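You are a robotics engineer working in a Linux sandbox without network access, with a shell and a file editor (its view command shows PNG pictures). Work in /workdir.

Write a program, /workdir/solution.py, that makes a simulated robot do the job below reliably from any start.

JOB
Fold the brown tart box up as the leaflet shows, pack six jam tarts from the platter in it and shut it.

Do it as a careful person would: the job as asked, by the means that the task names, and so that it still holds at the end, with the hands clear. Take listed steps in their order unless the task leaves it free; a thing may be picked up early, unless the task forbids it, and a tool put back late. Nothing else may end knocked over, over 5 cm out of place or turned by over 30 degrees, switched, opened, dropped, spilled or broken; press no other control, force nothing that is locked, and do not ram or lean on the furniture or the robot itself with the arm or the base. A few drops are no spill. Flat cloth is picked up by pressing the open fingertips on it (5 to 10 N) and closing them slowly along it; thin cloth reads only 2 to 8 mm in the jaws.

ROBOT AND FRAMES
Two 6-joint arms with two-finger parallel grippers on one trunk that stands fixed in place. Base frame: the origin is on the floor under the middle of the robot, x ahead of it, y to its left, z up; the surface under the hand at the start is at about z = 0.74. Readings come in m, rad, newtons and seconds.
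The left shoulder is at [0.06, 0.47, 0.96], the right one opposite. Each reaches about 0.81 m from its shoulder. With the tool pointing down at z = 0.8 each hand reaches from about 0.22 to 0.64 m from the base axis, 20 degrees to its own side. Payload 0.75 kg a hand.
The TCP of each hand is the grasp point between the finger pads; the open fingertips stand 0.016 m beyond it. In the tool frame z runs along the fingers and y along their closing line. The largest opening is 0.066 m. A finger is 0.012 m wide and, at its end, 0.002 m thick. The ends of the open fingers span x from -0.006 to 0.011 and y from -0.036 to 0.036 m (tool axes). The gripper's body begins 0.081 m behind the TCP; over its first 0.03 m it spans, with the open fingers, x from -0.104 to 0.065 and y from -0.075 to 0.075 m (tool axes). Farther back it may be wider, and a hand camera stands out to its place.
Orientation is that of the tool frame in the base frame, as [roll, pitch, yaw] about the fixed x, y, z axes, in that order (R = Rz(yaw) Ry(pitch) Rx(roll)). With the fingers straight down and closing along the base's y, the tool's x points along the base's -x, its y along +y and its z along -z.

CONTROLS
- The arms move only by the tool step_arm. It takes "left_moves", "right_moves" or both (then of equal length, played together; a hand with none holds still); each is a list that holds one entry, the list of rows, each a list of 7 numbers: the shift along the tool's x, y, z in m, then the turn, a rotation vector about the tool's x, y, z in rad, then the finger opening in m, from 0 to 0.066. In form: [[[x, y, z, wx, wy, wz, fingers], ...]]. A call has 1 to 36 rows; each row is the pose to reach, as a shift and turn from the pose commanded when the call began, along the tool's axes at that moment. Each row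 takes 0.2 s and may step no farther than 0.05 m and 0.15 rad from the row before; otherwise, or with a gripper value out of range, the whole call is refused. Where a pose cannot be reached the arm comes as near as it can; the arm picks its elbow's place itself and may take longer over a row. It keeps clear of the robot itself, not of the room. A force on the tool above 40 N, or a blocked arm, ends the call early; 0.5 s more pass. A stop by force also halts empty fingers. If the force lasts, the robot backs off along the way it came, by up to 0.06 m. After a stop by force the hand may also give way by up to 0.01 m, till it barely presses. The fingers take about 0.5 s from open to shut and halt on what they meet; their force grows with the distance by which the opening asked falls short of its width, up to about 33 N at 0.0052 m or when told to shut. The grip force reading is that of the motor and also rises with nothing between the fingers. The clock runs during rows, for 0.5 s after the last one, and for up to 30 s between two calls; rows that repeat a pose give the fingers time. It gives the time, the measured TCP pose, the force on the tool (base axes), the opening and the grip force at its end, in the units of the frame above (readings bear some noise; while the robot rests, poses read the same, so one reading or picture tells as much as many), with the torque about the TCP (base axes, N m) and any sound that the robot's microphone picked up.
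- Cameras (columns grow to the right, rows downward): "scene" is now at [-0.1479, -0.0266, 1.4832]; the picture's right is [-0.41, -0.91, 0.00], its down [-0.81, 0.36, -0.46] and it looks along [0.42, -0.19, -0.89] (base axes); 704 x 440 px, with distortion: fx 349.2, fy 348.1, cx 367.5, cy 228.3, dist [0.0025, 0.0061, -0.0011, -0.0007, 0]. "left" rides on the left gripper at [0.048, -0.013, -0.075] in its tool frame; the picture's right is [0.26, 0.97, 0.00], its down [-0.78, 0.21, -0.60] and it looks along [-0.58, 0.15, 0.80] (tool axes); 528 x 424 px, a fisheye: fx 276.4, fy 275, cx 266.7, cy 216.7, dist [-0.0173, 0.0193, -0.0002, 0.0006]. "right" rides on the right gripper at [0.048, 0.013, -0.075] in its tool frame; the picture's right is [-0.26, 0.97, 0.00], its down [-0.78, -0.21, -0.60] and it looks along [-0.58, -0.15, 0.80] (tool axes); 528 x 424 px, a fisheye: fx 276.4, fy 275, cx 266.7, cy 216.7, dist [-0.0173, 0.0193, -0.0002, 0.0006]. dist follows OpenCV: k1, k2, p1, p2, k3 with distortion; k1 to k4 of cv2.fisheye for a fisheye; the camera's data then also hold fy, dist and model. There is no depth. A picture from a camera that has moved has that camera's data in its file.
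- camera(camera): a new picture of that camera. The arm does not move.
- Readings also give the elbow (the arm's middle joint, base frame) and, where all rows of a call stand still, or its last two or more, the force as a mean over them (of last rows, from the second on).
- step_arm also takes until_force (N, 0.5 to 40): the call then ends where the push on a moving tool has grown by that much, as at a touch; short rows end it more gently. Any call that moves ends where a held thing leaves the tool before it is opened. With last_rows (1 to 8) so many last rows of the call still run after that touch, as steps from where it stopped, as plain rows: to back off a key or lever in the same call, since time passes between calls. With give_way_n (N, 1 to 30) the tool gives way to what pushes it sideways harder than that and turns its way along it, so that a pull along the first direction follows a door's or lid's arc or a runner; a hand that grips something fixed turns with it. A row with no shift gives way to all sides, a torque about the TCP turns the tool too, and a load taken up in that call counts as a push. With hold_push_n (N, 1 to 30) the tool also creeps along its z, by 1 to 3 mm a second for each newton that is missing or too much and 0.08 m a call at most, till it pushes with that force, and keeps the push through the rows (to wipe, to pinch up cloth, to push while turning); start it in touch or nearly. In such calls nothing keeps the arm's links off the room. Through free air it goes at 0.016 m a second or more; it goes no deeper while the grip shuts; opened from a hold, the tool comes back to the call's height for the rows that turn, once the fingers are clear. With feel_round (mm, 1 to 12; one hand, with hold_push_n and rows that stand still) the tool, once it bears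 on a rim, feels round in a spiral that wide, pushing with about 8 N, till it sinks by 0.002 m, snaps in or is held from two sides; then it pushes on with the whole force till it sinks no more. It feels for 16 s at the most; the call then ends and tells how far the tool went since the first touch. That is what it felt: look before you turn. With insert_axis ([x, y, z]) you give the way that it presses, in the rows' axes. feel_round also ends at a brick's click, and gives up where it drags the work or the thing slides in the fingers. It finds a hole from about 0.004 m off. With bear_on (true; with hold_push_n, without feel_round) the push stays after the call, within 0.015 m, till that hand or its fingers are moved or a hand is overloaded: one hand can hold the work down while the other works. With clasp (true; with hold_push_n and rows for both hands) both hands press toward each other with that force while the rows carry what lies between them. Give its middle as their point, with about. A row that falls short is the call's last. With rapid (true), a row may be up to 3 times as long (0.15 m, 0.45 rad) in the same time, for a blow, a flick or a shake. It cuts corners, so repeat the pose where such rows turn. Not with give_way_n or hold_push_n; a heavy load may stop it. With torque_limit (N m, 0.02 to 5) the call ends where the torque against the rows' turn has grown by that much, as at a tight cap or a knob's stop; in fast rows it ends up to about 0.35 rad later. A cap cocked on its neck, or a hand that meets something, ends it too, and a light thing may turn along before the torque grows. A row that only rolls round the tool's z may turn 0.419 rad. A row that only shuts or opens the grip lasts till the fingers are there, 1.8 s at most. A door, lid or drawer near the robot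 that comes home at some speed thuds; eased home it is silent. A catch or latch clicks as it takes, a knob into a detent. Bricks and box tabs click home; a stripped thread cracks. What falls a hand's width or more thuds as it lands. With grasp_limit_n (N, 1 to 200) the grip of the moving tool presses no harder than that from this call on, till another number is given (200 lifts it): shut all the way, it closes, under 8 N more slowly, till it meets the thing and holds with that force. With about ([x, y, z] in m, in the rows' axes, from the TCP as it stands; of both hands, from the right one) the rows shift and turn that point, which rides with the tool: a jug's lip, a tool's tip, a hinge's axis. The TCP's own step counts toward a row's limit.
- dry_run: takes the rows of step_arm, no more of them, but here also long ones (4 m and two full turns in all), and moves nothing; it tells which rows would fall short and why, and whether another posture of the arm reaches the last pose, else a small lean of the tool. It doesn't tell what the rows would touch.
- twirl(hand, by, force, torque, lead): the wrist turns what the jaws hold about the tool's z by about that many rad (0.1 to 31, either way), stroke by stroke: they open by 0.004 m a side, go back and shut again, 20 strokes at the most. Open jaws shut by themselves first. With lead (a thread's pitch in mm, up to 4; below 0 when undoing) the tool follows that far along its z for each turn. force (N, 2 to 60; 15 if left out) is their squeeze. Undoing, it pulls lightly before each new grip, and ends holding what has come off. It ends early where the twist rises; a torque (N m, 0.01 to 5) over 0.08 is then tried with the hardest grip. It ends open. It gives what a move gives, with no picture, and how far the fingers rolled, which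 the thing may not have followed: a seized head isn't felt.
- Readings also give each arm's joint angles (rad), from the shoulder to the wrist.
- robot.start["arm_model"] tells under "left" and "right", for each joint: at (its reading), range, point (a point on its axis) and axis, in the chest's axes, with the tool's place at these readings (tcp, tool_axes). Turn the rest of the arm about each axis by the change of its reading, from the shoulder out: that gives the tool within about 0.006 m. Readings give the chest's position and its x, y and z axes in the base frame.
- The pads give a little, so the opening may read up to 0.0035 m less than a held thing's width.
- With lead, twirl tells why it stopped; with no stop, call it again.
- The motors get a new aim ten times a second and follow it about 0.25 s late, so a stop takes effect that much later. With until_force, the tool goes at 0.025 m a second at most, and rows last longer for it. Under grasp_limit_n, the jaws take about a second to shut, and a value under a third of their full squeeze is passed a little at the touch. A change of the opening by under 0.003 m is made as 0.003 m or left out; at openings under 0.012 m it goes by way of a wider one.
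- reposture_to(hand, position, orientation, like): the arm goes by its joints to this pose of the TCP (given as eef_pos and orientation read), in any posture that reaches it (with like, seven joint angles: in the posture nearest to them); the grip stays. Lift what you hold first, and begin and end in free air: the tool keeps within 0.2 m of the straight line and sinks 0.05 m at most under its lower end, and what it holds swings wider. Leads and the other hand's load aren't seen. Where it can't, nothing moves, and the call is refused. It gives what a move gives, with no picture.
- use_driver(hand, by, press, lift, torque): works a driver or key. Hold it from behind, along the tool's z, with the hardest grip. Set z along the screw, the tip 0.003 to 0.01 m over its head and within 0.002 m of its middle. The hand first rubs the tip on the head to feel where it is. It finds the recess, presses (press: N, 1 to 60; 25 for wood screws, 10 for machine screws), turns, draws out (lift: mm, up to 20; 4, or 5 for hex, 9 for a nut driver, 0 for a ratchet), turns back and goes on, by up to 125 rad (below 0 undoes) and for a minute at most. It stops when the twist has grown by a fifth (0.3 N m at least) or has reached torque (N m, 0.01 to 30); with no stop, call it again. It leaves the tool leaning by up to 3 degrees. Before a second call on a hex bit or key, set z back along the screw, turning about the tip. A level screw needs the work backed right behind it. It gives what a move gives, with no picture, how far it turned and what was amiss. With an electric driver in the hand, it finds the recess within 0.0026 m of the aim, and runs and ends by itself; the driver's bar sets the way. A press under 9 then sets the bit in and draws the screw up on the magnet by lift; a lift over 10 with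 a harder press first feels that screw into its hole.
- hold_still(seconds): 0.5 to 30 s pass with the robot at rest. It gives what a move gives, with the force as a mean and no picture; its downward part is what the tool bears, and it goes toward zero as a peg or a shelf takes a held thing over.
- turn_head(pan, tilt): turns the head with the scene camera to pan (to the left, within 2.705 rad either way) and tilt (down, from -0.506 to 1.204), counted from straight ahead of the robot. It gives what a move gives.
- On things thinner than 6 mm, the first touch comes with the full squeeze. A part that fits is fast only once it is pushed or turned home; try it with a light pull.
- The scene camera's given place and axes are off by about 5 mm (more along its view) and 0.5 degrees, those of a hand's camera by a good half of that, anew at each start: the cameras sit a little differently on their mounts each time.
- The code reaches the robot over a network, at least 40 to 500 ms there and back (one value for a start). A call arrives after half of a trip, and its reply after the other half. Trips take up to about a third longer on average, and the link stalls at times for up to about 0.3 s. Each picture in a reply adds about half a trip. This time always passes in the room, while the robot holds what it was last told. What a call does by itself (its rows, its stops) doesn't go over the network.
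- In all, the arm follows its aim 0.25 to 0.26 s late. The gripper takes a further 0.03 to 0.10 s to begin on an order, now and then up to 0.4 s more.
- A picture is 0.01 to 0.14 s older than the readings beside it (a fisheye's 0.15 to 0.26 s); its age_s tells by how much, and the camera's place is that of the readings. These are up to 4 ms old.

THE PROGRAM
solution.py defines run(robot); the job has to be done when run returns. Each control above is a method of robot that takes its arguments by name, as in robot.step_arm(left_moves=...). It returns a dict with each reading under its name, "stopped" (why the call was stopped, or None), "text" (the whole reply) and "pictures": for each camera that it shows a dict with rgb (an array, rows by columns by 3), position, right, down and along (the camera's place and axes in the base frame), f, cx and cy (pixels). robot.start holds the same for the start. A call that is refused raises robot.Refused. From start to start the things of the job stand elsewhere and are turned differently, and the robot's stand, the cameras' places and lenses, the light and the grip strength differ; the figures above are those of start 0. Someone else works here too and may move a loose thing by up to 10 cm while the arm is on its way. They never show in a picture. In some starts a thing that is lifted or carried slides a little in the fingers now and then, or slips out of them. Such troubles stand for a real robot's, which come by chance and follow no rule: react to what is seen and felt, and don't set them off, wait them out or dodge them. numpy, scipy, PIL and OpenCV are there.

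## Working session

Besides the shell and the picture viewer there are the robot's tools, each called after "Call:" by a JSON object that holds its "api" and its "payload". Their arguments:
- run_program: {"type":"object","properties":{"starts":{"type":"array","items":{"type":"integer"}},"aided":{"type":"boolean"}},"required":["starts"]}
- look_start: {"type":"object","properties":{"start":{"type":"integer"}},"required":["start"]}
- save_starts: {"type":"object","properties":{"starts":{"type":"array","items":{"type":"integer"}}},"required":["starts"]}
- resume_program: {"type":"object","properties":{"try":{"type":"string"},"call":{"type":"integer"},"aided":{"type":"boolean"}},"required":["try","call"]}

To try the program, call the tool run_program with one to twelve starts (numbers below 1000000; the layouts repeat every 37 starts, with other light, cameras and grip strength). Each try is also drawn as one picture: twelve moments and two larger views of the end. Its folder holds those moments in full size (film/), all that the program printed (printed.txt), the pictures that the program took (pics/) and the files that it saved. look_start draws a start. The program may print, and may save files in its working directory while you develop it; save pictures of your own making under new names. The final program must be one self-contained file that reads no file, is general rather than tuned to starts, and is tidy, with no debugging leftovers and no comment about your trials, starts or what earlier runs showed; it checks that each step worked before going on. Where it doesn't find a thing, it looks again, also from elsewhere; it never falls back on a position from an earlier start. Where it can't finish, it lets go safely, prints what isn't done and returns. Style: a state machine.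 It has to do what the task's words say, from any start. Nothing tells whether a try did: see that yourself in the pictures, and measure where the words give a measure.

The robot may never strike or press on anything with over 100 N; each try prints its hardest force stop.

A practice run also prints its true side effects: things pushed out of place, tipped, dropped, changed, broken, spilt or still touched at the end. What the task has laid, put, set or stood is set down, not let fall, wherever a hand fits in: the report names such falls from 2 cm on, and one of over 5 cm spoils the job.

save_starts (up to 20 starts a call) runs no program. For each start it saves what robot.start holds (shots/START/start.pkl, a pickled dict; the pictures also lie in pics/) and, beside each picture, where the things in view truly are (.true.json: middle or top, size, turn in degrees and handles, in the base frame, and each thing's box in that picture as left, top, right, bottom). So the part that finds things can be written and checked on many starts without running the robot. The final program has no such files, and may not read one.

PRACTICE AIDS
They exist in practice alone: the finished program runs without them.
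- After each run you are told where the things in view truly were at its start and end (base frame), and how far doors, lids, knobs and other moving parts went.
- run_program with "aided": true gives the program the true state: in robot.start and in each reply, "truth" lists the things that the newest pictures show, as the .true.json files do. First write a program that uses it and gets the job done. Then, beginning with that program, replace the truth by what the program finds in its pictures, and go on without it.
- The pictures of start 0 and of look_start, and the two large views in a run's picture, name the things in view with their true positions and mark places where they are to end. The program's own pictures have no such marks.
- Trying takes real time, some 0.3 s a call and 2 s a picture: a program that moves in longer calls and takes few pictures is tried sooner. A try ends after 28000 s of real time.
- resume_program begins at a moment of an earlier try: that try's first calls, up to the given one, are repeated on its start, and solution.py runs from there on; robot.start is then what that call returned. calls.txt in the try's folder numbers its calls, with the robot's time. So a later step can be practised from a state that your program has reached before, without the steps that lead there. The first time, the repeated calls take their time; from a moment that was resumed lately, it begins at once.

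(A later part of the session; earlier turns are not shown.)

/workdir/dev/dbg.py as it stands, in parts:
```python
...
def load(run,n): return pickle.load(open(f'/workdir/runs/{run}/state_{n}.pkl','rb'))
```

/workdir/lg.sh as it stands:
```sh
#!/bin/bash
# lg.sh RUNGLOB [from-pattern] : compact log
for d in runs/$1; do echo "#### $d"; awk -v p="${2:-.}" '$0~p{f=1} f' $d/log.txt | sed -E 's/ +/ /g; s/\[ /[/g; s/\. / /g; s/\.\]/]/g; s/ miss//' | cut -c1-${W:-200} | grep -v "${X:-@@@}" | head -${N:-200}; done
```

```bash
cd /workdir; cat dev/har.py; N=60 W=230 ./lg.sh "141_start14" "== break_creases"
```

```text
"""Practice harness: logs, records pictures, saves and restores checkpoints."""
import os,sys,pickle,glob,time,traceback,zlib
import sol
from sol import *
np.set_printoptions(precision=1,suppress=True,linewidth=220)
TN={'left side':'far side','right side':'near side','left front ear':'far front ear','right front ear':'near front ear','left back ear':'far back ear','right back ear':'near back ear','front wall':'front','wall top':'top','inner wall':'inner','back wall':'back','lid':'lid','lid flap':'flap','left lid wing':'far wing','right lid wing':'near wing'}
def short(f): return ''.join(w[0] for w in f.split()) if ' ' in f else f[:3]
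LOG=None
def log(*a):
    print('%4d %6.1f'%(SPY.n,SPY.clock),*a,file=LOG,flush=True)
class Spy:
    def __init__(s,robot,n=0):
        s._r=robot;s.n=n;s.start=robot.start;s.Refused=robot.Refused;s.truth={};s.fresh={};s.tarts=[];s.datas={};s.note(robot.start)
    def note(s,r):
        s.last=r;s.clock=r.get('clock',getattr(s,'clock',0))
        if r.get('pictures') and r.get('truth'):
            for t in r['truth']:
                k=t['name'].replace('brown tart box ','');s.truth[k]=t;s.fresh[k]=t
            s.tarts=[t['centre'] for t in r['truth'] if t['name']=='jam tart']
    def __getattr__(s,k):
        f=getattr(s._r,k)
        def g(**a):
            try: r=f(**a)
            except s.Refused as e: s.n+=1;log('   REFUSED',k,e);raise
            s.n+=1;s.note(r)
            if k=='camera': s.datas[a['camera']]=r['pictures'][a['camera']]
            ex=[l[:160] for l in r['text'].split('\n') if any(w in l for w in('sound','click','thud','stopped','reach','heard'))]
            if ex: log('   !',k,ex)
            return r
        return g
def truth_now():
    T={TN[k]:t['now'] for k,t in SPY.fresh.items() if k in TN};b=SPY.fresh.get('brown tart box')
    return T,None if b is None else np.array([*b['centre'][:2],wrap(b['yaw']-180,360)*DEG,b['tilt']])
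def T(tag='',cams=('scene','right','left'),need=('top','inner','front')):
    SPY.fresh={}
    for c in cams:
        SPY.camera(camera=c);A,b=truth_now()
        if all(k in A for k in need): break
    log('  TRUE',tag,' '.join(short(f)+'%.0f'%v for f,v in A.items()),'' if b is None else b/[MM,MM,DEG,1]);return A
def patch():
    opic=Rig.picture
    def picture(self,camera):
        p=opic(self,camera);d=dict(SPY.datas[camera]);d.pop('rgb')
        p.rec=dict(camera=camera,data=d,n=SPY.n,joints=p.joints,tool=None if camera=='scene' else self.arms[camera].tool_reading,palette=self.palettes[camera],width=None if camera=='scene' else self.arms[camera].width,tarts=SPY.tarts)
        pickle.dump(p.rec,open('rec/p%04d.pkl'%SPY.n,'wb'));return p
    Rig.picture=picture
    ofit=Fit.__init__
    def fit(self,e,pictures):
        before=e.angles;p0=e.place;ofit(self,e,pictures);T,b=truth_now();A=e.angles
        pickle.dump(dict(prior=self.prior,x=e.x,cov=e.cov,pics=[p.rec['n'] for p in pictures],T=T,box=b),open('rec/f%04d_%d.pkl'%(SPY.n,len(glob.glob('rec/f%04d*'%SPY.n))),'wb'))
        s=' '.join(short(f)+'%.0f'%A[f]+('/%.0f'%T[f] if f in T else '')+('*' if f in T and abs(T[f]-A[f])>5 else '') for f in FOLDS if abs(A[f])>2.5 or abs(T.get(f,0))>2.5)
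        log('  fit',''.join(p.camera[0] for p in pictures),(self.agreement()*100).round(),'at',e.place/[MM,MM,DEG],'err',None if b is None else (e.place-b[:3])/[MM,MM,DEG],'TILT %.0f'%b[3] if b is not None and b[3] else '',s)
    Fit.__init__=fit
    olook=Scene.look
    def look(self,*a,**k): SPY.fresh={};return olook(self,*a,**k)
    Scene.look=look
    odo=Work.do
    def do(self,holds,*a,**k):
        try: return odo(self,holds,*a,**k)
        finally:
            f=[f for f in traceback.extract_stack()[:-1] if f.name not in('do','carry','arrive')][-1]
            log('    do',self.hand[0],f.name,f.lineno,'miss',self.fingertip()-self.last.middle,'w %.1f/%.0f'%(self.width,self.last.grip),'sq %.0f'%self.arm.squeeze,'F',(self.frame[1].T@self.arm.force).round())
    Work.do=do
    def logged(name):
        f=getattr(sol,name)
        def g(*a,**k):
            log(' >',name,*[x for x in a if isinstance(x,(int,float,str))],*[x*1000 for x in a if isinstance(x,np.ndarray)]);r=f(*a,**k)
            if isinstance(r,(bool,int,np.ndarray)): log(' <',name,r*1000 if isinstance(r,np.ndarray) else r,*([np.array(min(SPY.tarts,key=lambda t:np.linalg.norm(t-r)))*1000] if name=='spot_tart' and SPY.tarts else []))
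            return r
        setattr(sol,name,g)
    for name in 'move_box calibrate pinch_up crease_side sweep_ear hold_box_down squeeze_ear break_front_crease curl_inner_wall break_back_crease roll_front_wall latch_front_wall fold_by_grip hem_wing swing_lid_over tuck_flap press_lid_home move_tart spot_tart'.split():
        if hasattr(sol,name): logged(name)
    sol.print=lambda *a:(log('PRINT',*a),print(*a))
def key(r): return '%.1f_%08x'%(r['clock'],zlib.crc32(repr([list(r[h+'_joint angles']) for h in HANDS]).encode()))
def stages():
    S={k:v for k,v in vars(sol).items() if isinstance(v,Stage)}
    for k,d in vars(sol).items():
        if isinstance(d,dict) and k!='__builtins__': S.update({'%s%s'%(k,j):v for j,v in d.items() if isinstance(v,Stage)})
    return S
def save(job):
    sc=job.scene;stage=sc.stage;sc.stage=next((k for k,v in stages().items() if v is stage),None);sc.rig.robot=None
    try: pickle.dump((SPY.n,job),open('ck/%04d_%.1f_%s.pkl'%(SPY.n,SPY.clock,job.state.__name__),'wb'))
    finally: sc.stage=stage;sc.rig.robot=SPY
def rebuild(d,now):
    n=max(int(l.split()[0]) for l in open(d+'/log.txt') if l.split()[2:3]==['=='] and float(l.split()[1])<now+0.2)
    _,job=pickle.load(open(sorted(glob.glob(d+'/ck/*.pkl'))[0],'rb'));sc=job.scene;sc.rig.robot=SPY;SPY.n=n
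    f=pickle.load(open([f for f in sorted(glob.glob(d+'/rec/f*.pkl')) if int(os.path.basename(f)[1:5])<=n][-1],'rb'))
    e=sc.estimate;e.x,e.cov=f['x'],f['cov'];e.last_seen=e.angles;sc.rig.take(SPY.start)
    for h in HANDS: sc.rig.arms[h].restart();sc.rig.arms[h].grip=sc.rig.arms[h].width
    for h in HANDS: sc.rig.reposture(h,PARK[h])
    sc.see_things(sc.rig.picture('scene'));sc.look();job.state=close_front;log('rebuilt',d,n);return job
def main(robot,until=None,hook=None,source='*'):
    global SPY,LOG
    os.makedirs('ck',exist_ok=True);os.makedirs('rec',exist_ok=True);LOG=open('log.txt','w');SPY=Spy(robot);patch()
    if robot.start['clock']>0:
        start=os.getcwd().split('_start')[-1]
        now=robot.start['clock'];files=[f for f in sorted(glob.glob('/workdir/runs/%s_start%s/ck/*.pkl'%(source,start))) if -0.2<now-float(os.path.basename(f).split('_')[1])<4]
        if files:
            files.sort(key=lambda f:(f.split('/')[3],float(os.path.basename(f).split('_')[1]),os.path.getmtime(f)))
            SPY.n,job=pickle.load(open(files[-1],'rb'));sc=job.scene;sc.rig.robot=SPY;sc.stage=stages().get(sc.stage);log('resumed',files[-1],now)
        else: job=rebuild('/workdir/runs/136_start'+start,now)
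        job.runs={s:0 for s in STATES_OF_JOB}
    else: job=Job(SPY)
    if hook: hook(job)
    while job.state:
        save(job);log('==',job.state.__name__)
        if until and until(job): log('stopped by harness');return
        try: job.step()
        except Exception: log(traceback.format_exc());raise
    log('END')
#### runs/141_start14
 271 429.1 == break_creases
 271 429.1 > move_box [455 -325 -69.8]
 274 435.3 fit sr [99 96] at [398 -238.1 -9.1] err [0 1.9 -0.1] fs68/71 ffe64 fbe87/87 ns68/67 nfe65/65 nbe88/90
 275 437.6 do r move_box 1584 [-0.8 -0.6 -0.7] w 36.1/36 sq 0 F [-2 -1 1]
 280 443.8 do r take_card 1330 [1.8 1.4 1.1] w 1.8/0 sq 33 F [-0 -4 4]
 281 446.3 do r move_box 1587 [1.9 1.1 1.7] w 1.8/0 sq 33 F [2 1 -2]
 282 448.8 do r let_go 1337 [-0.6 0.5 -0.2] w 35.9/36 sq 0 F [-1 -1 -2]
 284 448.8 fit sr [93 83] at [458.6 -324.4 -4.1] err [-0.4 1.6 -0.1] fs68 ffe64 fbe87/87 ns68/67 nfe65/65 nbe88/90
 284 448.8 > move_box [455 -325 -69.8]
 287 454.8 fit sr [99 86] at [459 -324.8 -4.1] err [0 1.2 -0.1] fs68 ffe64 fbe86/87 ns67/67 nfe65/65 nbe88/90
 288 457.2 do r move_box 1584 [-3.3 -0.8 -3.4] w 25.8/26 sq 0 F [-1 -2 1]
 291 461.3 do r take_card 1330 [1.1 1.3 0.4] w 1.8/0 sq 33 F [-1 -1 -0]
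 292 462.6 do r move_box 1587 [2.1 1.7 0.7] w 1.8/0 sq 33 F [2 1 -0]
 293 465.0 do r let_go 1337 [-1.1 1.7 -0.1] w 25.8/26 sq 0 F [2 1 -2]
 295 465.0 fit sr [98 88] at [457.7 -323.9 -4.4] err [-0.3 1.1 0.6] fs68 ffe64 fbe86/87 ns67/67 nfe65/65 nbe88/90
 295 465.0 > move_box [455 -325 -69.8]
 298 470.9 fit sr [98 88] at [457.9 -323.8 -4.4] err [-0.1 1.2 0.6] fs68 ffe64 fbe86/87 ns67/67 nfe65/65 nbe88/90
 299 473.4 do r move_box 1584 [-0.5 -1 -1.5] w 25.8/26 sq 0 F [-3 -1 0]
 303 478.4 do r take_card 1330 [0.2 -0.5 0.6] w 1.8/0 sq 33 F [-0 1 -0]
 304 479.7 do r move_box 1587 [1.4 -0.8 0.2] w 1.8/0 sq 33 F [2 2 1]
 305 482.2 do r let_go 1337 [-1.3 0.2 -1.2] w 25.8/26 sq 0 F [2 2 -2]
 307 482.2 fit sr [98 89] at [457.2 -325.8 -4.6] err [0.2 1.2 0.4] fs68 ffe64 fbe86/87 ns67/67 nfe65/65 nbe88/90
 307 482.2 > move_box [455 -325 -69.8]
 310 488.3 fit sr [98 88] at [457.4 -325.8 -4.5] err [0.4 1.2 0.5] fs68 ffe64 fbe86/87 ns67/67 nfe65/65 nbe88/90
 311 490.9 do r move_box 1584 [-3.1 1 -3 ] w 25.8/26 sq 0 F [-3 -1 2]
 316 497.1 do r take_card 1330 [-0.8 -0.9 -0.9] w 1.8/0 sq 33 F [-3 -1 1]
 317 498.3 do r move_box 1587 [-0.3 0.1 0.2] w 1.8/0 sq 33 F [2 1 -3]
 318 500.8 do r let_go 1337 [-0.1 -0.1 1.1] w 25.8/26 sq 0 F [2 2 -2]
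 320 500.8 fit sr [98 89] at [455.9 -323.6 -4.1] err [-0.1 1.4 -0.1] fs68 ffe64 fbe86/87 ns67/67 nfe65/65 nbe88/90
 320 500.8 PRINT Trying again, as there is no room to work on the box.
 324 506.4 fit s [91] at [456.1 -322.9 -4.2] err [0.1 2.1 -0.2] fs68 ffe64 fbe86/87 ns67/67 nfe65/65 nbe88/90
 324 506.4 == break_creases
 324 506.4 > move_box [455 -325 -69.8]
 327 512.0 fit sr [97 88] at [456 -323.5 -4.2] err [0 1.5 -0.2] fs69 ffe64 fbe86/87 ns68/67 nfe64/65 nbe88/90
 328 514.4 do r move_box 1584 [-2.4 -0.8 -0.4] w 25.8/26 sq 0 F [-1 -2 2]
 330 517.3 do r take_card 1330 [0.6 0.3 -0.5] w 1.8/0 sq 33 F [-3 -1 0]
 331 518.5 do r move_box 1587 [2.6 1.1 0.7] w 1.8/0 sq 33 F [2 1 -3]
 332 521.0 do r let_go 1337 [2.3 -0.3 2.6] w 25.8/26 sq 0 F [2 2 -1]
 334 521.0 fit sr [98 92] at [458.4 -325 -4.3] err [0.4 1 0.7] fs69 ffe63 fbe86/87 ns68/67 nfe64/65 nbe88/90
 334 521.0 > move_box [455 -325 -69.8]
 337 526.2 fit sr [97 88] at [458.3 -325 -4.3] err [0.3 1 0.7] fs69 ffe63 fbe86/87 ns68/67 nfe64/65 nbe88/90
 338 528.6 do r move_box 1584 [-0.5 -1.1 0.7] w 25.8/26 sq 0 F [-1 -1 2]
 342 533.8 do r take_card 1330 [0.3 -0.1 -1 ] w 1.8/0 sq 33 F [1 -0 3]
 343 535.0 do r move_box 1587 [0.9 0.9 -1.2] w 1.8/0 sq 34 F [2 1 -1]
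 344 537.5 do r let_go 1337 [2.1 -0.6 0.7] w 25.8/26 sq 0 F [2 1 -1]
 346 537.5 fit sr [98 88] at [457 -324 -4.1] err [0 2 -0.1] fs69 ffe63 fbe86/87 ns68/67 nfe64/65 nbe88/90
 346 537.5 > move_box [455 -325 -69.8]
 349 543.0 fit sr [97 87] at [457 -324.1 -4.1] err [-0 1.9 -0.1] fs69 ffe63 fbe86/87 ns68/67 nfe64/65 nbe88/90
 350 545.4 do r move_box 1584 [-0.1 -2.2 -3.1] w 25.8/26 sq 0 F [-2 -1 2]
 355 551.6 do r take_card 1330 [-1.3 -0.1 -1.4] w 1.8/0 sq 33 F [-1 -2 0]
 356 552.9 do r move_box 1587 [-0.6 0.8 -0.4] w 1.8/0 sq 33 F [2 0 -3]
 357 555.4 do r let_go 1337 [0.1 0.6 1.2] w 25.8/26 sq 0 F [2 2 -1]
 359 555.4 fit sr [97 89] at [454.7 -324 -4.2] err [-0.3 2 -0.2] fs69 ffe63 fbe86/87 ns68/67 nfe64/65 nbe88/90
 359 555.4 PRINT Trying again, as there is no room to work on the box.
 363 560.9 fit s [90] at [455 -323.4 -4.3] err [0 2.6 -0.3] fs69 ffe63 fbe86/87 ns68/67 nfe65/65 nbe88/90
 363 560.9 == break_creases
 363 560.9 > move_box [455 -325 -69.8]
 366 566.4 fit sr [99 91] at [454.9 -323.8 -4.2] err [-0.1 2.2 -0.2] fs69 ffe63 fbe86/87 ns68/67 nfe64/65 nbe88/90
 367 568.9 do r move_box 1584 [-0.5 -0.7 -0.9] w 25.8/26 sq 0 F [-2 -2 2]
 372 575.1 do r take_card 1330 [-0.5 -1.2 -0.3] w 1.8/0 sq 33 F [-2 -1 2]
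```

```bash
cd /workdir; cat t/common.py t/mock.py t/mall.sh t/why.py
```

```text
import os,sys,pickle,glob,time,json
os.system('python /workdir/build.py /workdir/t/sol.py');sys.path.insert(0,'/workdir/t')
from sol import *
np.set_printoptions(precision=1,suppress=True,linewidth=220)
TN={'left side':'far side','right side':'near side','left front ear':'far front ear','right front ear':'near front ear','left back ear':'far back ear','right back ear':'near back ear','front wall':'front','wall top':'top','inner wall':'inner','back wall':'back','lid':'lid','lid flap':'flap','left lid wing':'far wing','right lid wing':'near wing'}
def overlay(rgb,sight,s=1.5,crop=True):
    p=sight.picture
    if p.camera=='scene': s*=2
    im=cv2.resize(np.array(rgb),None,fx=s,fy=s,interpolation=cv2.INTER_CUBIC)
    for u,m,o in zip(sight.pixels,sight.strength,sight.outline):
        cv2.circle(im,tuple(int(round(a)) for a in (u+.5)*s-.5),1,((0,0,255) if o else (0,255,255)) if m>.15 else (255,255,255) if m==0 else (255,0,0),-1)
    if p.camera=='scene':
        c=(np.median(sight.pixels,0)*s).astype(int);w,h=int(264*s/2),int(212*s/2)
        im=cv2.copyMakeBorder(im,h,h,w,w,0)[c[1]:c[1]+2*h,c[0]:c[0]+2*w][h//2:h//2+h,w//2:w//2+w]
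    return im
def grid(ims,cols,out='/tmp/m.png'):
    h=max(i.shape[0] for i in ims);w=max(i.shape[1] for i in ims);W=np.zeros((h*((len(ims)+cols-1)//cols),w*cols,3),np.uint8)
    for k,i in enumerate(ims): W[h*(k//cols):h*(k//cols)+i.shape[0],w*(k%cols):w*(k%cols)+i.shape[1]]=i
    cv2.imwrite(out,W[...,::-1])
from common import *
import sol, traceback
L=pickle.load(open('/workdir/t/layouts.pkl','rb'))
START=pickle.load(open('/workdir/shots/3/start.pkl','rb'))
class Refused(Exception): pass
class Fake:
    Refused=Refused
    def __init__(s):
        s.start=START;s.clock=0;s.calls=0;s.pics=0
        s.q={h:np.delete(START[h+'_joint angles'],2) for h in HANDS}
        s.cmd={h:s.q[h]-SAG*gravity_torque(h,s.q[h]) for h in HANDS}
        s.w={h:.066 for h in HANDS};s.worst=0
    def reply(s,text=''):
        r={'stopped':None,'text':text}
        for h in HANDS:
            q=s.rig.arms[h].aim;p,R=forward(h,q)
            r.update({h+'_eef_pos':p,h+'_orientation':Rotation.from_matrix(R).as_euler('xyz'),h+'_joint angles':np.insert(q,2,0),h+'_ft_force':[0,0,20],h+'_torque':[0,0,0],h+'_grip_width':s.w[h],h+'_gripper_force':0})
        return r
    def step_arm(s,left_moves=None,right_moves=None,**o):
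        names=[f.name for f in traceback.extract_stack()]
        held=.042 if 'move_tart' in names else .003
        text='click'
        for h,m in(('left',left_moves),('right',right_moves)):
            if m is None: continue
            rows=np.array(m[0]);assert 1<=len(rows)<=36
            last=np.zeros(7);p0,r0=forward(h,s.cmd[h]);q=s.cmd[h]
            for row in rows:
                assert np.linalg.norm(row[:3]-last[:3])<=.05 and np.linalg.norm(rotvec(rot(last[3:6]).T@rot(row[3:6])))<=.15,(row,last)
                assert 0<=row[6]<=.066
                last=row;qq=inverse(h,p0+r0@row[:3],r0@rot(row[3:6]),q)
                if abs(qq-q).max()>.7: print('   big joint step',h,(qq-q).round(2),names[-6:-2])
                if np.linalg.norm(forward(h,qq)[0]-p0-r0@row[:3])>.001 or joint_margin(qq)<0: print('   unreachable',h,names[-6:-2])
                q=qq
            s.cmd[h]=s.rig.arms[h].command.copy()
            if abs(q-s.cmd[h]).max()>.02: print('   branch differs',h,q,s.cmd[h],names[-6:-2])
            s.w[h]=max(rows[-1,6],.0095 if h=='left' and ('roll_front_wall' in names or 'latch_front_wall' in names) else held)
            if 'pinch_up' in names and o.get('grasp_limit_n',200)<50: s.w[h]=min(.066,rows[-1,6]+.009)
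        s.clock+=.2*len(rows)+.8;s.calls+=1
        return s.reply(text)
    def reposture_to(s,hand,like,**k):
        s.cmd[hand]=np.delete(like,2);s.clock+=3;return s.reply()
    def turn_head(s,**k): s.clock+=1.5;return s.reply()
def mock(i,verbose=False):
    l=L[i];robot=Fake();job=Job(robot);scene=job.scene;robot.rig=scene.rig
    def see(self,picture=None):
        centre,yaw=l['platter'];self.platter=Block((*centre,TABLE_Z),rot_z(yaw),(*PLATTER_HALF,PLATTER_HEIGHT))
        if not self.tarts: self.tarts=[t.copy() for t in l['tarts'][:6]]
        foot,yaw=l['leaflet'];axes,(width,height)=leaflet_axes(yaw),LEAFLET_SIZE
        self.leaflet=Block((*foot,TABLE_Z)+axes@(0.045,0,height/2),axes,(0.05,width/2+0.005,height/2+0.005))
    def look(self,hand=None,spread=0): robot.pics+=1+bool(hand);robot.clock+=2
    Scene.see_things=see;Scene.look=look;Rig.picture=lambda s,c:None
    sol.find_blank=lambda p:(1,np.array(l['box'][0]),l['box'][1])
    class F:
        def __init__(s,*a): robot.pics+=2;robot.clock+=2
        def agreement(s): return [1,1]
    sol.Fit=F;Estimate.fit_fingers=lambda *a:2
    sol.spot_tart=lambda scene,hand,spot:spot.copy()
    sol.find_all_tarts=lambda scene:scene.park(*HANDS);sol.lid_stands_open=lambda scene:False
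    odrag=getattr(sol,'odrag',sol.move_box);sol.odrag=odrag;log=[]
    def drag(scene,target):
        log.append('%s(%.0f,%.0f,%.0f)'%(job.state.__name__[:6],target[0]*1e3,target[1]*1e3,target[2]/DEG));odrag(scene,target)
    sol.move_box=drag
    oinit=getattr(sol,'oinit',Work.__init__);sol.oinit=oinit
    def init(self,*a):
        oinit(self,*a)
        if self.posture[4]<0: log.append('[neg %s]'%traceback.extract_stack()[-2].name)
    Work.__init__=init
    t0=time.process_time()
    while job.state:
        st=job.state;t=time.process_time();c=robot.clock
        try: job.runs[st]+=1;job.state=st(scene)
        except Trouble as e:
            print(i,'FAIL',st.__name__,e,[f.name for f in traceback.extract_tb(e.__traceback__)][1:],' '.join(log),flush=True);return
        if verbose: print('  ',st.__name__,'%.0f s robot, %.1f s cpu'%(robot.clock-c,time.process_time()-t))
        if job.runs[st]>40: print(i,'LOOP',st.__name__);return
    print(i,'ok clock %.0f cpu %.0f pics %d tartmoves %d'%(robot.clock,time.process_time()-t0,robot.pics,job.runs[place_tart]-1),' '.join(log),flush=True)
if __name__=='__main__':
    ids=eval(sys.argv[1])
    for i in ids: mock(i,len(ids)==1)
cd /workdir/t
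(python mock.py "range(0,37,2)" > /tmp/m0.txt 2>&1 &) ; sleep 3; timeout 570 python mock.py "range(1,37,2)" > /tmp/m1.txt 2>&1; while pgrep -f mock.py >/dev/null; do sleep 1; done
cat /tmp/m0.txt /tmp/m1.txt | sed 's/break_(420,-280,-3) break_(420,-190,-3)/BB/;s/fold_l(405,-155,0)/F/;s/clock.*tartmoves//;s/raise_(425,-210,-6)/T/' | cut -c1-230
from common import *
def why(reach,place,blocks=[SHOULDER_PLATE]):
    f=table_frame((place[0],place[1],place[2]*DEG));hand=reach.hand
    for turned in reach.ways:
        corners=[h.pose(f,turned) for h in reach.holds]
        R=[np.linalg.norm(p-WRIST_TO_TCP*r[:,2]-shoulder(hand)) for p,r in corners]
        for q in wrist_postures(inverse(hand,*corners[0])):
            Q=[]
            for c in corners:
                q=inverse(hand,*c,q);Q.append(q)
            Q=np.array(Q)
            print('turned',turned,'reach max %.3f'%max(R),np.argmax(R),'slack %.2f'%min(map(joint_margin,Q)),'q4 %.2f..%.2f'%(Q[:,4].min(),Q[:,4].max()),'q3 %.2f..%.2f'%(Q[:,3].min(),Q[:,3].max()),'q5 %.2f..%.2f'%(Q[:,5].min(),Q[:,5].max()),'room %.3f'%clearance(hand,Q,[h.width*MM for h in reach.holds],blocks).min())
        print('   R',(np.array(R)*1000).round())
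if __name__=='__main__':
    for pl in [(0.405,-0.19,-3),(0.39,-0.17,-3),(0.39,-0.17,-12),(0.42,-0.15,-3)]:
        print(pl);why(front_reaches()[1],pl)
```

```bash
cd /workdir; N=110 W=170 X="do [lr] move_tart" ./lg.sh "141_start27" "== pack_tarts" | grep -v "== place\|> spot_tart"; ls runs/141_start27 runs/141_start27/film
```

```text
#### runs/141_start27
 439 772.6 == pack_tarts
 440 776.9 do l lift_off 1341 [-0.7 0.1 2 ] w 66.0/64 sq 0 F [3 -4 -1]
 440 776.9 == count_tarts
 443 809.5 fit s [100] at [399.5 -155.8 -0.9] err [-1.5 0.2 0.1] fro89 top84 inn94 bac20/20 fla48/48 fs89 ffe89 fbe88/89 fw89/90 ns89 nfe89 nbe88/89 nw91/92
 444 809.5 > move_tart
 446 817.5 < spot_tart [321.3 127.6 750 ] [323 130 761]
 456 836.0 < spot_tart [433.7 -203.5 743 ] [436 -202 754]
 456 836.0 > move_tart
 459 844.9 < spot_tart [407.4 121.3 750 ] [409 120 761]
 469 862.5 < spot_tart [368.9 -104.8 743 ] [369 -106 754]
 469 862.5 > move_tart
 472 872.4 < spot_tart [367.7 -107.6 743 ] [369 -106 754]
 483 891.2 < spot_tart [361.2 -208.7 743 ] [363 -208 754]
 483 891.2 > move_tart
 486 899.8 < spot_tart [414.8 214.4 750 ] [417 213 761]
 496 918.2 < spot_tart [368.7 -105.6 743 ] [369 -107 754]
 496 918.2 > move_tart
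 499 928.0 < spot_tart [367.3 -108.4 743 ] [369 -107 754]
 509 944.2 < spot_tart [360.1 -155.9 743 ] [362 -155 754]
 509 944.2 > move_tart
 512 953.4 < spot_tart [419.4 297.4 750 ] [422 296 761]
 519 968.7 < spot_tart [369.1 -106.2 743 ] [370 -108 754]
 519 968.7 > move_tart
 522 978.5 < spot_tart [368 -109 743] [370 -108 754]
 532 995.0 < spot_tart [434.5 -100.9 743 ] [436 -100 754]
 532 995.0 > move_tart
 535 1004.2 < spot_tart [327.1 217.7 750 ] [330 216 761]
 546 1023.3 < spot_tart [366.9 -106.8 743 ] [367 -108 754]
 546 1023.3 PRINT Trying again, as there is no room for another tart in the box.
 550 1028.5 fit s [100] at [399.2 -155.6 -1 ] err [-1.8 0.4 -0 ] fro89/89 top84/86 inn94/93 bac20 fla48/48 fs89/89 ffe89 fbe88 fw89 ns89/89 nfe89/90 nbe88/89 nw91
 550 1028.5 == count_tarts
 552 1033.9 fit s [100] at [399.3 -155.6 -1.1] err [-1.7 0.4 -0.1] fro89 top84 inn94 bac20/20 fla48/48 fs89 ffe89 fbe88/89 fw89/90 ns89 nfe89 nbe88/89 nw90/92
 553 1033.9 PRINT Trying again, as there is no room for another tart in the box.
 556 1037.9 fit s [100] at [399.2 -155.6 -1.1] err [-1.8 0.4 -0.1] fro88 top83 inn94 bac20/20 fla49/48 fs89 ffe89 fbe87/89 fw88/90 ns89 nfe89 nbe88/89 nw90/92
 556 1037.9 == count_tarts
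 557 1037.9 fit s [100] at [399.2 -155.3 -1.1] err [-1.8 0.7 -0.1] fro88 top83 inn94 bac20/20 fla49/48 fs88 ffe89 fbe87/89 fw89/90 ns89 nfe89 nbe88/89 nw90/92
 558 1037.9 PRINT Trying again, as there is no room for another tart in the box.
 561 1042.5 fit s [100] at [399.2 -155.2 -1.2] err [-1.8 0.8 -0.2] fro88 top83 inn94 bac20/20 fla49/48 fs88 ffe89 fbe87/89 fw88/90 ns89 nfe89 nbe88/89 nw90/92
 561 1042.5 == count_tarts
 562 1042.5 fit s [100] at [399.2 -155.2 -1.2] err [-1.8 0.8 -0.2] fro88 top84 inn94 bac20/20 fla49/48 fs88 ffe89 fbe87/89 fw88/90 ns89 nfe89 nbe88/89 nw90/92
 563 1042.5 PRINT Trying again, as there is no room for another tart in the box.
 566 1047.1 fit s [100] at [399.1 -155.2 -1.2] err [-1.9 0.8 -0.2] fro88 top84 inn94 bac20/20 fla49/48 fs88 ffe89 fbe86/89 fw89/90 ns89 nfe89 nbe88/89 nw90/92
 566 1047.1 == count_tarts
 567 1047.1 fit s [100] at [399.1 -155.1 -1.2] err [-1.9 0.9 -0.2] fro88 top84 inn94 bac20/20 fla49/48 fs88 ffe89 fbe86/89 fw89/90 ns89 nfe89 nbe88/89 nw90/92
 568 1047.1 PRINT Trying again, as there is no room for another tart in the box.
 571 1051.6 fit s [100] at [399.1 -155.1 -1.2] err [-1.9 0.9 -0.2] fro88 top84 inn94 bac20/20 fla49/48 fs88 ffe89 fbe86/89 fw89/90 ns89 nfe89 nbe87/89 nw90/92
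 571 1051.6 == count_tarts
 572 1051.6 fit s [100] at [399 -155.1 -1.2] err [-2 0.9 -0.2] fro88 top84 inn94 bac20/20 fla49/48 fs88 ffe89 fbe86/89 fw89/90 ns89 nfe89 nbe87/89 nw90/92
 573 1051.6 PRINT Trying again, as there is no room for another tart in the box.
 576 1055.9 fit s [100] at [399 -155.1 -1.2] err [-2 0.9 -0.2] fro88 top84 inn94 bac20/20 fla49/48 fs88 ffe89 fbe86/89 fw89/90 ns89 nfe89 nbe87/89 nw90/92
 576 1055.9 == count_tarts
 577 1055.9 fit s [100] at [399 -155.1 -1.1] err [-2 0.9 -0.1] fro88 top84 inn94 bac20/20 fla49/48 fs88 ffe89 fbe86/89 fw89/90 ns89 nfe89 nbe87/89 nw90/92
 578 1055.9 stopped by harness
runs/141_start27:
calls.txt
ck
film
film.png
log.txt
pics
printed.txt
rec
solution.py

runs/141_start27/film:
00_0s.png
01_146s.png
02_368s.png
03_503s.png
04_624s.png
05_728s.png
06_902s.png
07_1034s.png
08_1039s.png
09_1047s.png
10_1056s.png
11_1058s.png
```

```bash
cd /workdir; N=42 W=130 ./lg.sh "141_start27" "== count_tarts" | grep -v "== place\|> spot_tart"; N=40 W=130 ./lg.sh "141_start3" "^ 46[0-9]" | grep -v "== place\|> spot_tart"
```

```text
#### runs/141_start27
 440 776.9 == count_tarts
 443 809.5 fit s [100] at [399.5 -155.8 -0.9] err [-1.5 0.2 0.1] fro89 top84 inn94 bac20/20 fla48/48 fs89 ffe89 fbe88/89 fw89/90 n
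 444 809.5 > move_tart
 446 817.5 < spot_tart [321.3 127.6 750 ] [323 130 761]
 447 819.2 do r move_tart 2428 [-3.8 1.2 0.4] w 65.8/66 sq 0 F [1 1 1]
 451 824.0 do r move_tart 2429 [-1.2 -1.9 -1 ] w 65.8/66 sq 0 F [1 1 1]
 452 827.8 do r move_tart 2430 [-2.7 -4.5 -5.3] w 41.0/0 sq 4 F [-1 -2 2]
 453 831.9 do r move_tart 2433 [-0.2 -1.5 -1 ] w 41.0/0 sq 4 F [0 0 1]
 454 833.5 do r move_tart 2435 [-0.5 -0.6 -1.1] w 41.0/0 sq 3 F [-2 -1 2]
 455 836.0 do r move_tart 2438 [0.4 1.3 0.6] w 58.0/58 sq 0 F [-0 -0 -2]
 456 836.0 < spot_tart [433.7 -203.5 743 ] [436 -202 754]
 456 836.0 > move_tart
 459 844.9 < spot_tart [407.4 121.3 750 ] [409 120 761]
 460 846.5 do l move_tart 2428 [0.1 -1.3 0.9] w 66.0/66 sq 0 F [1 -2 2]
 464 851.3 do l move_tart 2429 [-0.6 0 0.1] w 66.0/66 sq 0 F [-0 0 1]
 465 855.3 do l move_tart 2430 [-2 1.6 -2 ] w 41.3/0 sq 2 F [-0 0 2]
 466 858.5 do l move_tart 2433 [-5.2 1.9 -6.1] w 41.8/0 sq 4 F [-4 6 1]
 467 860.0 do l move_tart 2435 [0.3 0 -0.9] w 41.8/0 sq 4 F [-5 7 1]
 468 862.5 do l move_tart 2438 [-0 -1.2 1 ] w 57.8/58 sq 0 F [1 -1 -2]
 469 862.5 < spot_tart [368.9 -104.8 743 ] [369 -106 754]
 469 862.5 > move_tart
 472 872.4 < spot_tart [367.7 -107.6 743 ] [369 -106 754]
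 473 874.1 do r move_tart 2428 [0.2 -1.4 0 ] w 66.0/66 sq 0 F [1 1 1]
 478 880.0 do r move_tart 2429 [-0.9 -1.8 -1.7] w 66.0/66 sq 0 F [-0 1 1]
 479 884.0 do r move_tart 2430 [-1.8 -2.2 -4.1] w 39.8/0 sq 4 F [0 -0 2]
 480 887.2 do r move_tart 2433 [-1.2 -2.5 0.2] w 39.8/0 sq 4 F [1 1 1]
 481 888.7 do r move_tart 2435 [-1.9 -2.8 -1.4] w 39.8/0 sq 4 F [0 0 1]
 482 891.2 do r move_tart 2438 [0 -1.9 0.7] w 57.8/58 sq 0 F [-1 0 -2]
 483 891.2 < spot_tart [361.2 -208.7 743 ] [363 -208 754]
 483 891.2 > move_tart
 486 899.8 < spot_tart [414.8 214.4 750 ] [417 213 761]
#### runs/141_start3
 461 809.4 < spot_tart [487.5 30.2 750 ] [484 30 761]
 462 811.2 do r move_tart 2428 [-1.6 0.2 -2.8] w 65.8/66 sq 0 F [-2 -1 2]
 464 813.7 do r move_tart 2429 [-0.4 -1.8 -1.8] w 65.8/66 sq 0 F [-2 -2 2]
 465 817.5 do r move_tart 2430 [-0 -0.7 -2.1] w 41.3/0 sq 3 F [-2 -1 3]
 466 821.0 do r move_tart 2433 [-1.5 -0.9 -0.6] w 41.5/0 sq 4 F [-0 1 1]
 467 822.5 do r move_tart 2435 [0.6 -0.9 -0.8] w 41.5/0 sq 4 F [-2 -2 1]
 468 825.0 do r move_tart 2438 [0.5 -0.4 1.4] w 58.5/58 sq 0 F [0 0 -2]
 469 825.0 < spot_tart [439.9 -212.1 743 ] [438 -212 754]
 469 825.0 > move_tart
 472 834.7 < spot_tart [577.1 112.7 750 ] [575 113 761]
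 473 836.4 do l move_tart 2428 [-0.2 0.1 -0.3] w 65.8/66 sq 0 F [2 -2 1]
 474 837.8 do l move_tart 2429 [-0.1 0.1 0.3] w 65.8/66 sq 0 F [0 0 2]
 475 843.9 do l move_tart 2430 [-1 2.4 -4.2] w 0.0/0 sq 0 F [-2 1 1]
 475 843.9 PRINT Trying again, as a tart slipped from the fingers.
 479 848.6 fit s [100] at [401.9 -156.6 -1 ] err [1.9 0.4 -0 ] fro89/89 top85/85 inn94/94 bac17 fla48/48 fs89 ffe89/90 fbe88 fw91 
 479 848.6 == count_tarts
 481 853.7 fit s [100] at [402 -156.6 -1 ] err [2 0.4 -0 ] fro89 top85 inn94 bac17/16 fla48/48 fs89 ffe89 fbe88/89 fw91/93 ns88/89
 482 853.7 > move_tart
 484 860.4 < spot_tart [557.5 154.4 750 ] [555 152 761]
 485 862.1 do l move_tart 2428 [-1.3 0.8 -2.2] w 66.0/66 sq 0 F [-1 0 1]
 488 865.6 do l move_tart 2429 [-1.1 0.5 -0 ] w 66.0/66 sq 0 F [-2 0 0]
 489 869.2 do l move_tart 2430 [-2.2 -0.6 -0.9] w 41.5/0 sq 9 F [-1 1 2]
 490 872.9 do l move_tart 2433 [-4.2 1.4 -4.4] w 42.0/0 sq 5 F [-2 3 1]
 491 874.4 do l move_tart 2435 [1.6 0.3 0.3] w 42.0/0 sq 4 F [-4 5 1]
 492 877.9 do l move_tart 2438 [0.4 -1.4 1.3] w 58.0/58 sq 0 F [1 0 -2]
 493 877.9 < spot_tart [372 -104.9 743 ] [370 -106 754]
 493 877.9 > move_tart
 496 887.7 < spot_tart [371.8 -106.2 743 ] [370 -106 754]
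 497 889.3 do r move_tart 2428 [-0.5 -0.7 0.6] w 66.0/66 sq 0 F [1 -0 2]
 499 891.7 do r move_tart 2429 [-1.1 -0.8 -1.2] w 66.0/66 sq 0 F [0 1 1]
 500 895.8 do r move_tart 2430 [-1.5 -2.7 -2.8] w 38.5/0 sq 4 F [-0 0 3]
```

```bash
cd /workdir; python - <<'E'
import pickle
L=pickle.load(open('/workdir/t/layouts.pkl','rb'))
import numpy as np
for i in (range(37)):
    l=L[i];print(i,'box',(np.array(l['box'][0])*1000).round(),round(np.degrees(l['box'][1])),'platter',(np.array(l['platter'][0])*1000).round(),round(np.degrees(l['platter'][1])),'leaf',(np.array(l['leaflet'][0])*1000).round(),round(np.degrees(l['leaflet'][1])),len(l['tarts']))
E
```

```text
--
22-PLAN v2 (28 Dec 10h): sides: ear pinch -> B -> deep strokes -> face grip across ear hinge, rotate to ~140. Ears: one-phase compass (pin at 30,-30 from corner) to ~120.
23:Front: pitch box by front ear grip (front 50deg), right pins floor + left sweeps flap over, right straddles+squeezes. Lid: pitch by back ear, twist wings in air, finish on table. Exploring on start 3.
24:Sim speed: 1.3 s real per robot s, 1.4 s per picture, 4 starts run in parallel. Joint swings can dip and break tarts -> always check clearance.
25-Outward leans collide with plate/leaflet -> side = pinned ratchet (B stroke, stroke, close), regrip 10mm higher, rotate.
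26-Pinch: pin push feeds the squeeze when leaning -> N must drop (10 -> 4) beyond 15deg or the inner tip slides onto the flap. Outer tip too low sticks on table (use dz~1.2). Unpinned clamp (inner tip z~5, raise hand while closing) works from rest>=27; rotate -> 137 max, rest 78.
27-28 Dec 11h plan front: pitch box by side-wall grip (torsion) -> right pins+drags box, left (near vertical, closing along Y) rolls flap over and squeezes.
28-Drag: use vector push (21 N down + 7 N along, friction compensation on) -> within 5 mm. Pin+co-motion against the flap slips. Pitch by side-wall torsion grip works (60 cmd -> 54 -> rest 24.6).
29-Roll with sides at 70deg FAILS (front goes to 103, ears pushed in to 140 and prop the inner wall). Sides must be >=85 -> extra press op. Creases may be ~perfectly plastic (only most loaded crease folds). Left arm near full reach is soft (0.6 N/mm).
30-A stop (even 'held thing left') resets BOTH arms' commands. curl() (face grip on inner wall, crease on table) works: inner rest 68. Never let the jaws catch the inner wall's end edge (toggle).
--
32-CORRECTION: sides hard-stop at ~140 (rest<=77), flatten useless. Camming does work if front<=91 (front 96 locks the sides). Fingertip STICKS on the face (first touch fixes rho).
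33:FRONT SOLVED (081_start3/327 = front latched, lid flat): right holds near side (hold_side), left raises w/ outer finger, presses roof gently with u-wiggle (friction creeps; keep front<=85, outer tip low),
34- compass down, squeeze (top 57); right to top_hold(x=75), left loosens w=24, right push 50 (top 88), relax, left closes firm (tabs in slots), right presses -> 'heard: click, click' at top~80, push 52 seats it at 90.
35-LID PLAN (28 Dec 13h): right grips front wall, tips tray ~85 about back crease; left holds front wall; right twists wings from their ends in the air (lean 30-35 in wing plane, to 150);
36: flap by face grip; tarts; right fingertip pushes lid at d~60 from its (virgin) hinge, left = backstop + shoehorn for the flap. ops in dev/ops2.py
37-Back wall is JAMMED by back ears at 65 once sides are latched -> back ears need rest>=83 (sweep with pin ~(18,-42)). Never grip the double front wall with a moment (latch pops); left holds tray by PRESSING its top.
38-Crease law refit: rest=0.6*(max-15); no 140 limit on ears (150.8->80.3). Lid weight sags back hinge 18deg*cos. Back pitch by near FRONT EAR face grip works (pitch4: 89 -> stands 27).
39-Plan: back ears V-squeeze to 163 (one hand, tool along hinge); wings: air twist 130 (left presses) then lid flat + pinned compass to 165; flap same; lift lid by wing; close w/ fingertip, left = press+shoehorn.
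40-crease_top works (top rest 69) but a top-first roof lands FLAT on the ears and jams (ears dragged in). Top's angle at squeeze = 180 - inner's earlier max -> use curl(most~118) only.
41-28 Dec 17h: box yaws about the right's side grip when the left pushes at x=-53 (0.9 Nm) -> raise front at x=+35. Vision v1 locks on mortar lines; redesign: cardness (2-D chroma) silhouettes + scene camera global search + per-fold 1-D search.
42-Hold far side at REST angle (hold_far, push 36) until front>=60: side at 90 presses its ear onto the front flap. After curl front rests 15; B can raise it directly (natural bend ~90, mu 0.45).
--
51-Static shoehorn for the flap JAMS (129). New plan: hem flap(180)+near wing(174); FAR wing under-folded (rest~52) gives friction, guided in by right's outer finger (V pose); left presses on front wall top (lean 26). Fallback: left V-squeeze on flap + right backstop.
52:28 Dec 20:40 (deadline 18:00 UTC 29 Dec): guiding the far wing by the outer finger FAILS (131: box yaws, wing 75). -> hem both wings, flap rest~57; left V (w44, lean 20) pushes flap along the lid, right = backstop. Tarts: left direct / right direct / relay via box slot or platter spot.
53-21:20 LID SOLVED in principle (133/134): left brace, right P() to psi158, left flap_vee catch, right backstop, push flap to ~100 with fingertip feedback, down to 171 (blocked -> push 3mm more), out, home. Flap rest 65 leaves lid 6deg ajar -> prefold flap only to 100 (rest 51).
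54:Tarts (132): frustum, grip reads 40-43; one of 11 picks squirted (right, lean 22).
0 box [ 305. -299.] 0 platter [438.  92.] -54 leaf [ 520. -364.] 1 6
1 box [371. -89.] 0 platter [494. 236.] -72 leaf [ 630. -195.] 3 6
2 box [ 364. -248.] 2 platter [426. 164.] -75 leaf [ 652. -327.] -17 6
3 box [ 439. -214.] -7 platter [530. 116.] -3 leaf [ 740. -266.] -1 6
4 box [413. -37.] -25 platter [382. 276.] 75 leaf [ 656. -236.] 6 6
5 box [ 441. -230.] 10 platter [366. 120.] 87 leaf [ 661. -156.] 9 6
6 box [ 374. -242.] 10 platter [382.  96.] 87 leaf [ 650. -247.] -3 6
7 box [ 412. -185.] -27 platter [462. 204.] 48 leaf [ 684. -300.] -1 6
8 box [ 434. -112.] -4 platter [446. 260.] 18 leaf [ 634. -173.] 6 6
9 box [ 449. -116.] 17 platter [570. 232.] 12 leaf [ 758. -221.] 1 6
10 box [ 401. -143.] 4 platter [406. 256.] 39 leaf [ 620. -203.] 10 6
11 box [ 378. -281.] -28 platter [398. 136.] -15 leaf [ 640. -316.] 3 6
12 box [ 381. -302.] -34 platter [370. 148.] -27 leaf [ 579. -323.] 0 6
13 box [ 477. -269.] 18 platter [402. 120.] -24 leaf [ 738. -259.] -6 6
14 box [ 318. -251.] 8 platter [434. 108.] -66 leaf [ 600. -296.] -10 6
15 box [ 397. -210.] 1 platter [434. 152.] -24 leaf [ 600. -289.] 0 6
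16 box [ 334. -120.] 10 platter [430. 180.] 39 leaf [ 620. -273.] 4 6
17 box [438. -87.] -1 platter [466. 248.] -66 leaf [ 632. -184.] -13 8
18 box [349. -63.] -7 platter [394. 296.] -42 leaf [ 631. -211.] -8 6
19 box [ 352. -292.] -4 platter [374.  88.] -81 leaf [ 648. -283.] 6 6
20 box [ 408. -183.] -31 platter [410. 192.] 57 leaf [ 635. -117.] -12 6
21 box [ 304. -181.] 5 platter [422. 140.] 60 leaf [ 611. -339.] 1 6
22 box [ 427. -218.] 5 platter [474. 112.] 75 leaf [ 620. -384.] -9 6
23 box [ 500. -221.] 12 platter [526. 216.] 72 leaf [ 749. -203.] -4 6
24 box [ 538. -243.] -8 platter [510. 212.] 75 leaf [ 757. -354.] 2 6
25 box [ 360. -200.] 3 platter [370. 160.] 45 leaf [ 644. -205.] -13 6
26 box [ 441. -124.] -27 platter [414. 176.] -81 leaf [748. -75.] 0 9
27 box [ 338. -246.] -31 platter [370. 212.] -6 leaf [ 648. -262.] -9 6
28 box [ 495. -284.] 17 platter [470. 152.] -39 leaf [ 705. -288.] 2 6
29 box [ 397. -112.] -23 platter [518. 288.] -66 leaf [ 640. -178.] 3 8
30 box [ 443. -324.] -3 platter [394.  64.] -75 leaf [ 623. -423.] 5 6
31 box [377. -86.] -24 platter [382. 268.] -84 leaf [ 655. -114.] 2 6
32 box [ 312. -268.] -31 platter [366. 164.] -27 leaf [ 615. -260.] 9 6
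33 box [ 311. -258.] -21 platter [394. 120.] 39 leaf [ 492. -386.] -6 6
34 box [ 297. -303.] 6 platter [414. 148.] 36 leaf [ 640. -191.] 5 6
35 box [ 487. -226.] -17 platter [558. 144.] -51 leaf [ 794. -273.] 8 6
36 box [ 422. -278.] -23 platter [450. 108.] -75 leaf [ 681. -211.] 1 6
```

```bash
cd /workdir; python - <<'E'
import json,glob
f=sorted(glob.glob('shots/3/pics/*scene.true.json'))[0]
d=json.load(open(f))
for t in (d if isinstance(d,list) else d.get('things',d)):
    if 'tart' in str(t.get('name')) and 'box' not in t['name'] or 'platter' in t['name']: print(t)
E
ls runs/141_start3/pics | sed -n '150,200p' | tr '\n' ' '; sed -n 470,478p runs/141_start3/calls.txt | cut -c1-250; ls dev
```

```text
{'name': 'jam tart', 'centre': [0.573, 0.11, 0.761], 'size': [0.05, 0.05, 0.021], 'yaw': 18.0, 'tilt': 0, 'foot_top_z': [0.75, 0.771], 'box': [287, 194, 303, 207]}
{'name': 'jam tart', 'centre': [0.577, 0.196, 0.761], 'size': [0.05, 0.05, 0.021], 'yaw': 42.0, 'tilt': 0, 'foot_top_z': [0.75, 0.771], 'box': [262, 195, 277, 209]}
{'name': 'jam tart', 'centre': [0.566, 0.018, 0.761], 'size': [0.05, 0.05, 0.021], 'yaw': 32.0, 'tilt': 0, 'foot_top_z': [0.75, 0.771], 'box': [315, 192, 330, 205]}
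{'name': 'jam tart', 'centre': [0.491, 0.204, 0.761], 'size': [0.05, 0.05, 0.021], 'yaw': 78.0, 'tilt': 0, 'foot_top_z': [0.75, 0.771], 'box': [258, 215, 274, 230]}
{'name': 'jam tart', 'centre': [0.486, 0.11, 0.761], 'size': [0.05, 0.05, 0.021], 'yaw': 1.0, 'tilt': 0, 'foot_top_z': [0.75, 0.771], 'box': [287, 213, 304, 227]}
{'name': 'jam tart', 'centre': [0.483, 0.027, 0.761], 'size': [0.05, 0.05, 0.021], 'yaw': 43.0, 'tilt': 0, 'foot_top_z': [0.75, 0.771], 'box': [314, 210, 330, 224]}
{'name': 'platter', 'centre': [0.529, 0.111, 0.745], 'size': [0.17, 0.27, 0.01], 'yaw': -3.0, 'tilt': 0, 'foot_top_z': [0.74, 0.75], 'box': [253, 191, 339, 238]}
222_scene.png 223_left.json 223_left.png 225_scene.json 225_scene.png 226_left.json 226_left.png 231_scene.json 231_scene.png 232_right.json 232_right.png 240_scene.json 240_scene.png 241_right.json 241_right.png 243_scene.json 243_scene.png 244_right.json 244_right.png 250_scene.json 250_scene.png 251_right.json 251_right.png 255_scene.json 255_scene.png 256_right.json 256_right.png 264_scene.json 264_scene.png 265_right.json 265_right.png 267_scene.json 267_scene.png 268_right.json 268_right.png 275_scene.json 275_scene.png 276_right.json 276_right.png 278_scene.json 278_scene.png 279_right.json 279_right.png 288_scene.json 288_scene.png 289_right.json 289_right.png 291_scene.json 291_scene.png 292_right.json 292_right.png 470 830.2 s step_arm
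471 834.7 s step_arm
472 835.0 s camera
473 836.4 s step_arm
474 837.8 s step_arm
475 843.9 s step_arm
476 846.8 s step_arm
477 847.7 s reposture_to
478 848.6 s reposture_to
__pycache__
ba.py
ba2.py
base.py
cam.py
dbg.py
dry.py
ex.py
feas.py
fit0.py
har.py
kin.py
last.sh
lib.py
mont.py
ops.py
ops2.py
ops3.py
ops4.py
p1_geometry.py
p2_box.py
p3_vision.py
p4_motion.py
p5_room.py
p6_work.py
p7_scene.py
v
x1.py
```

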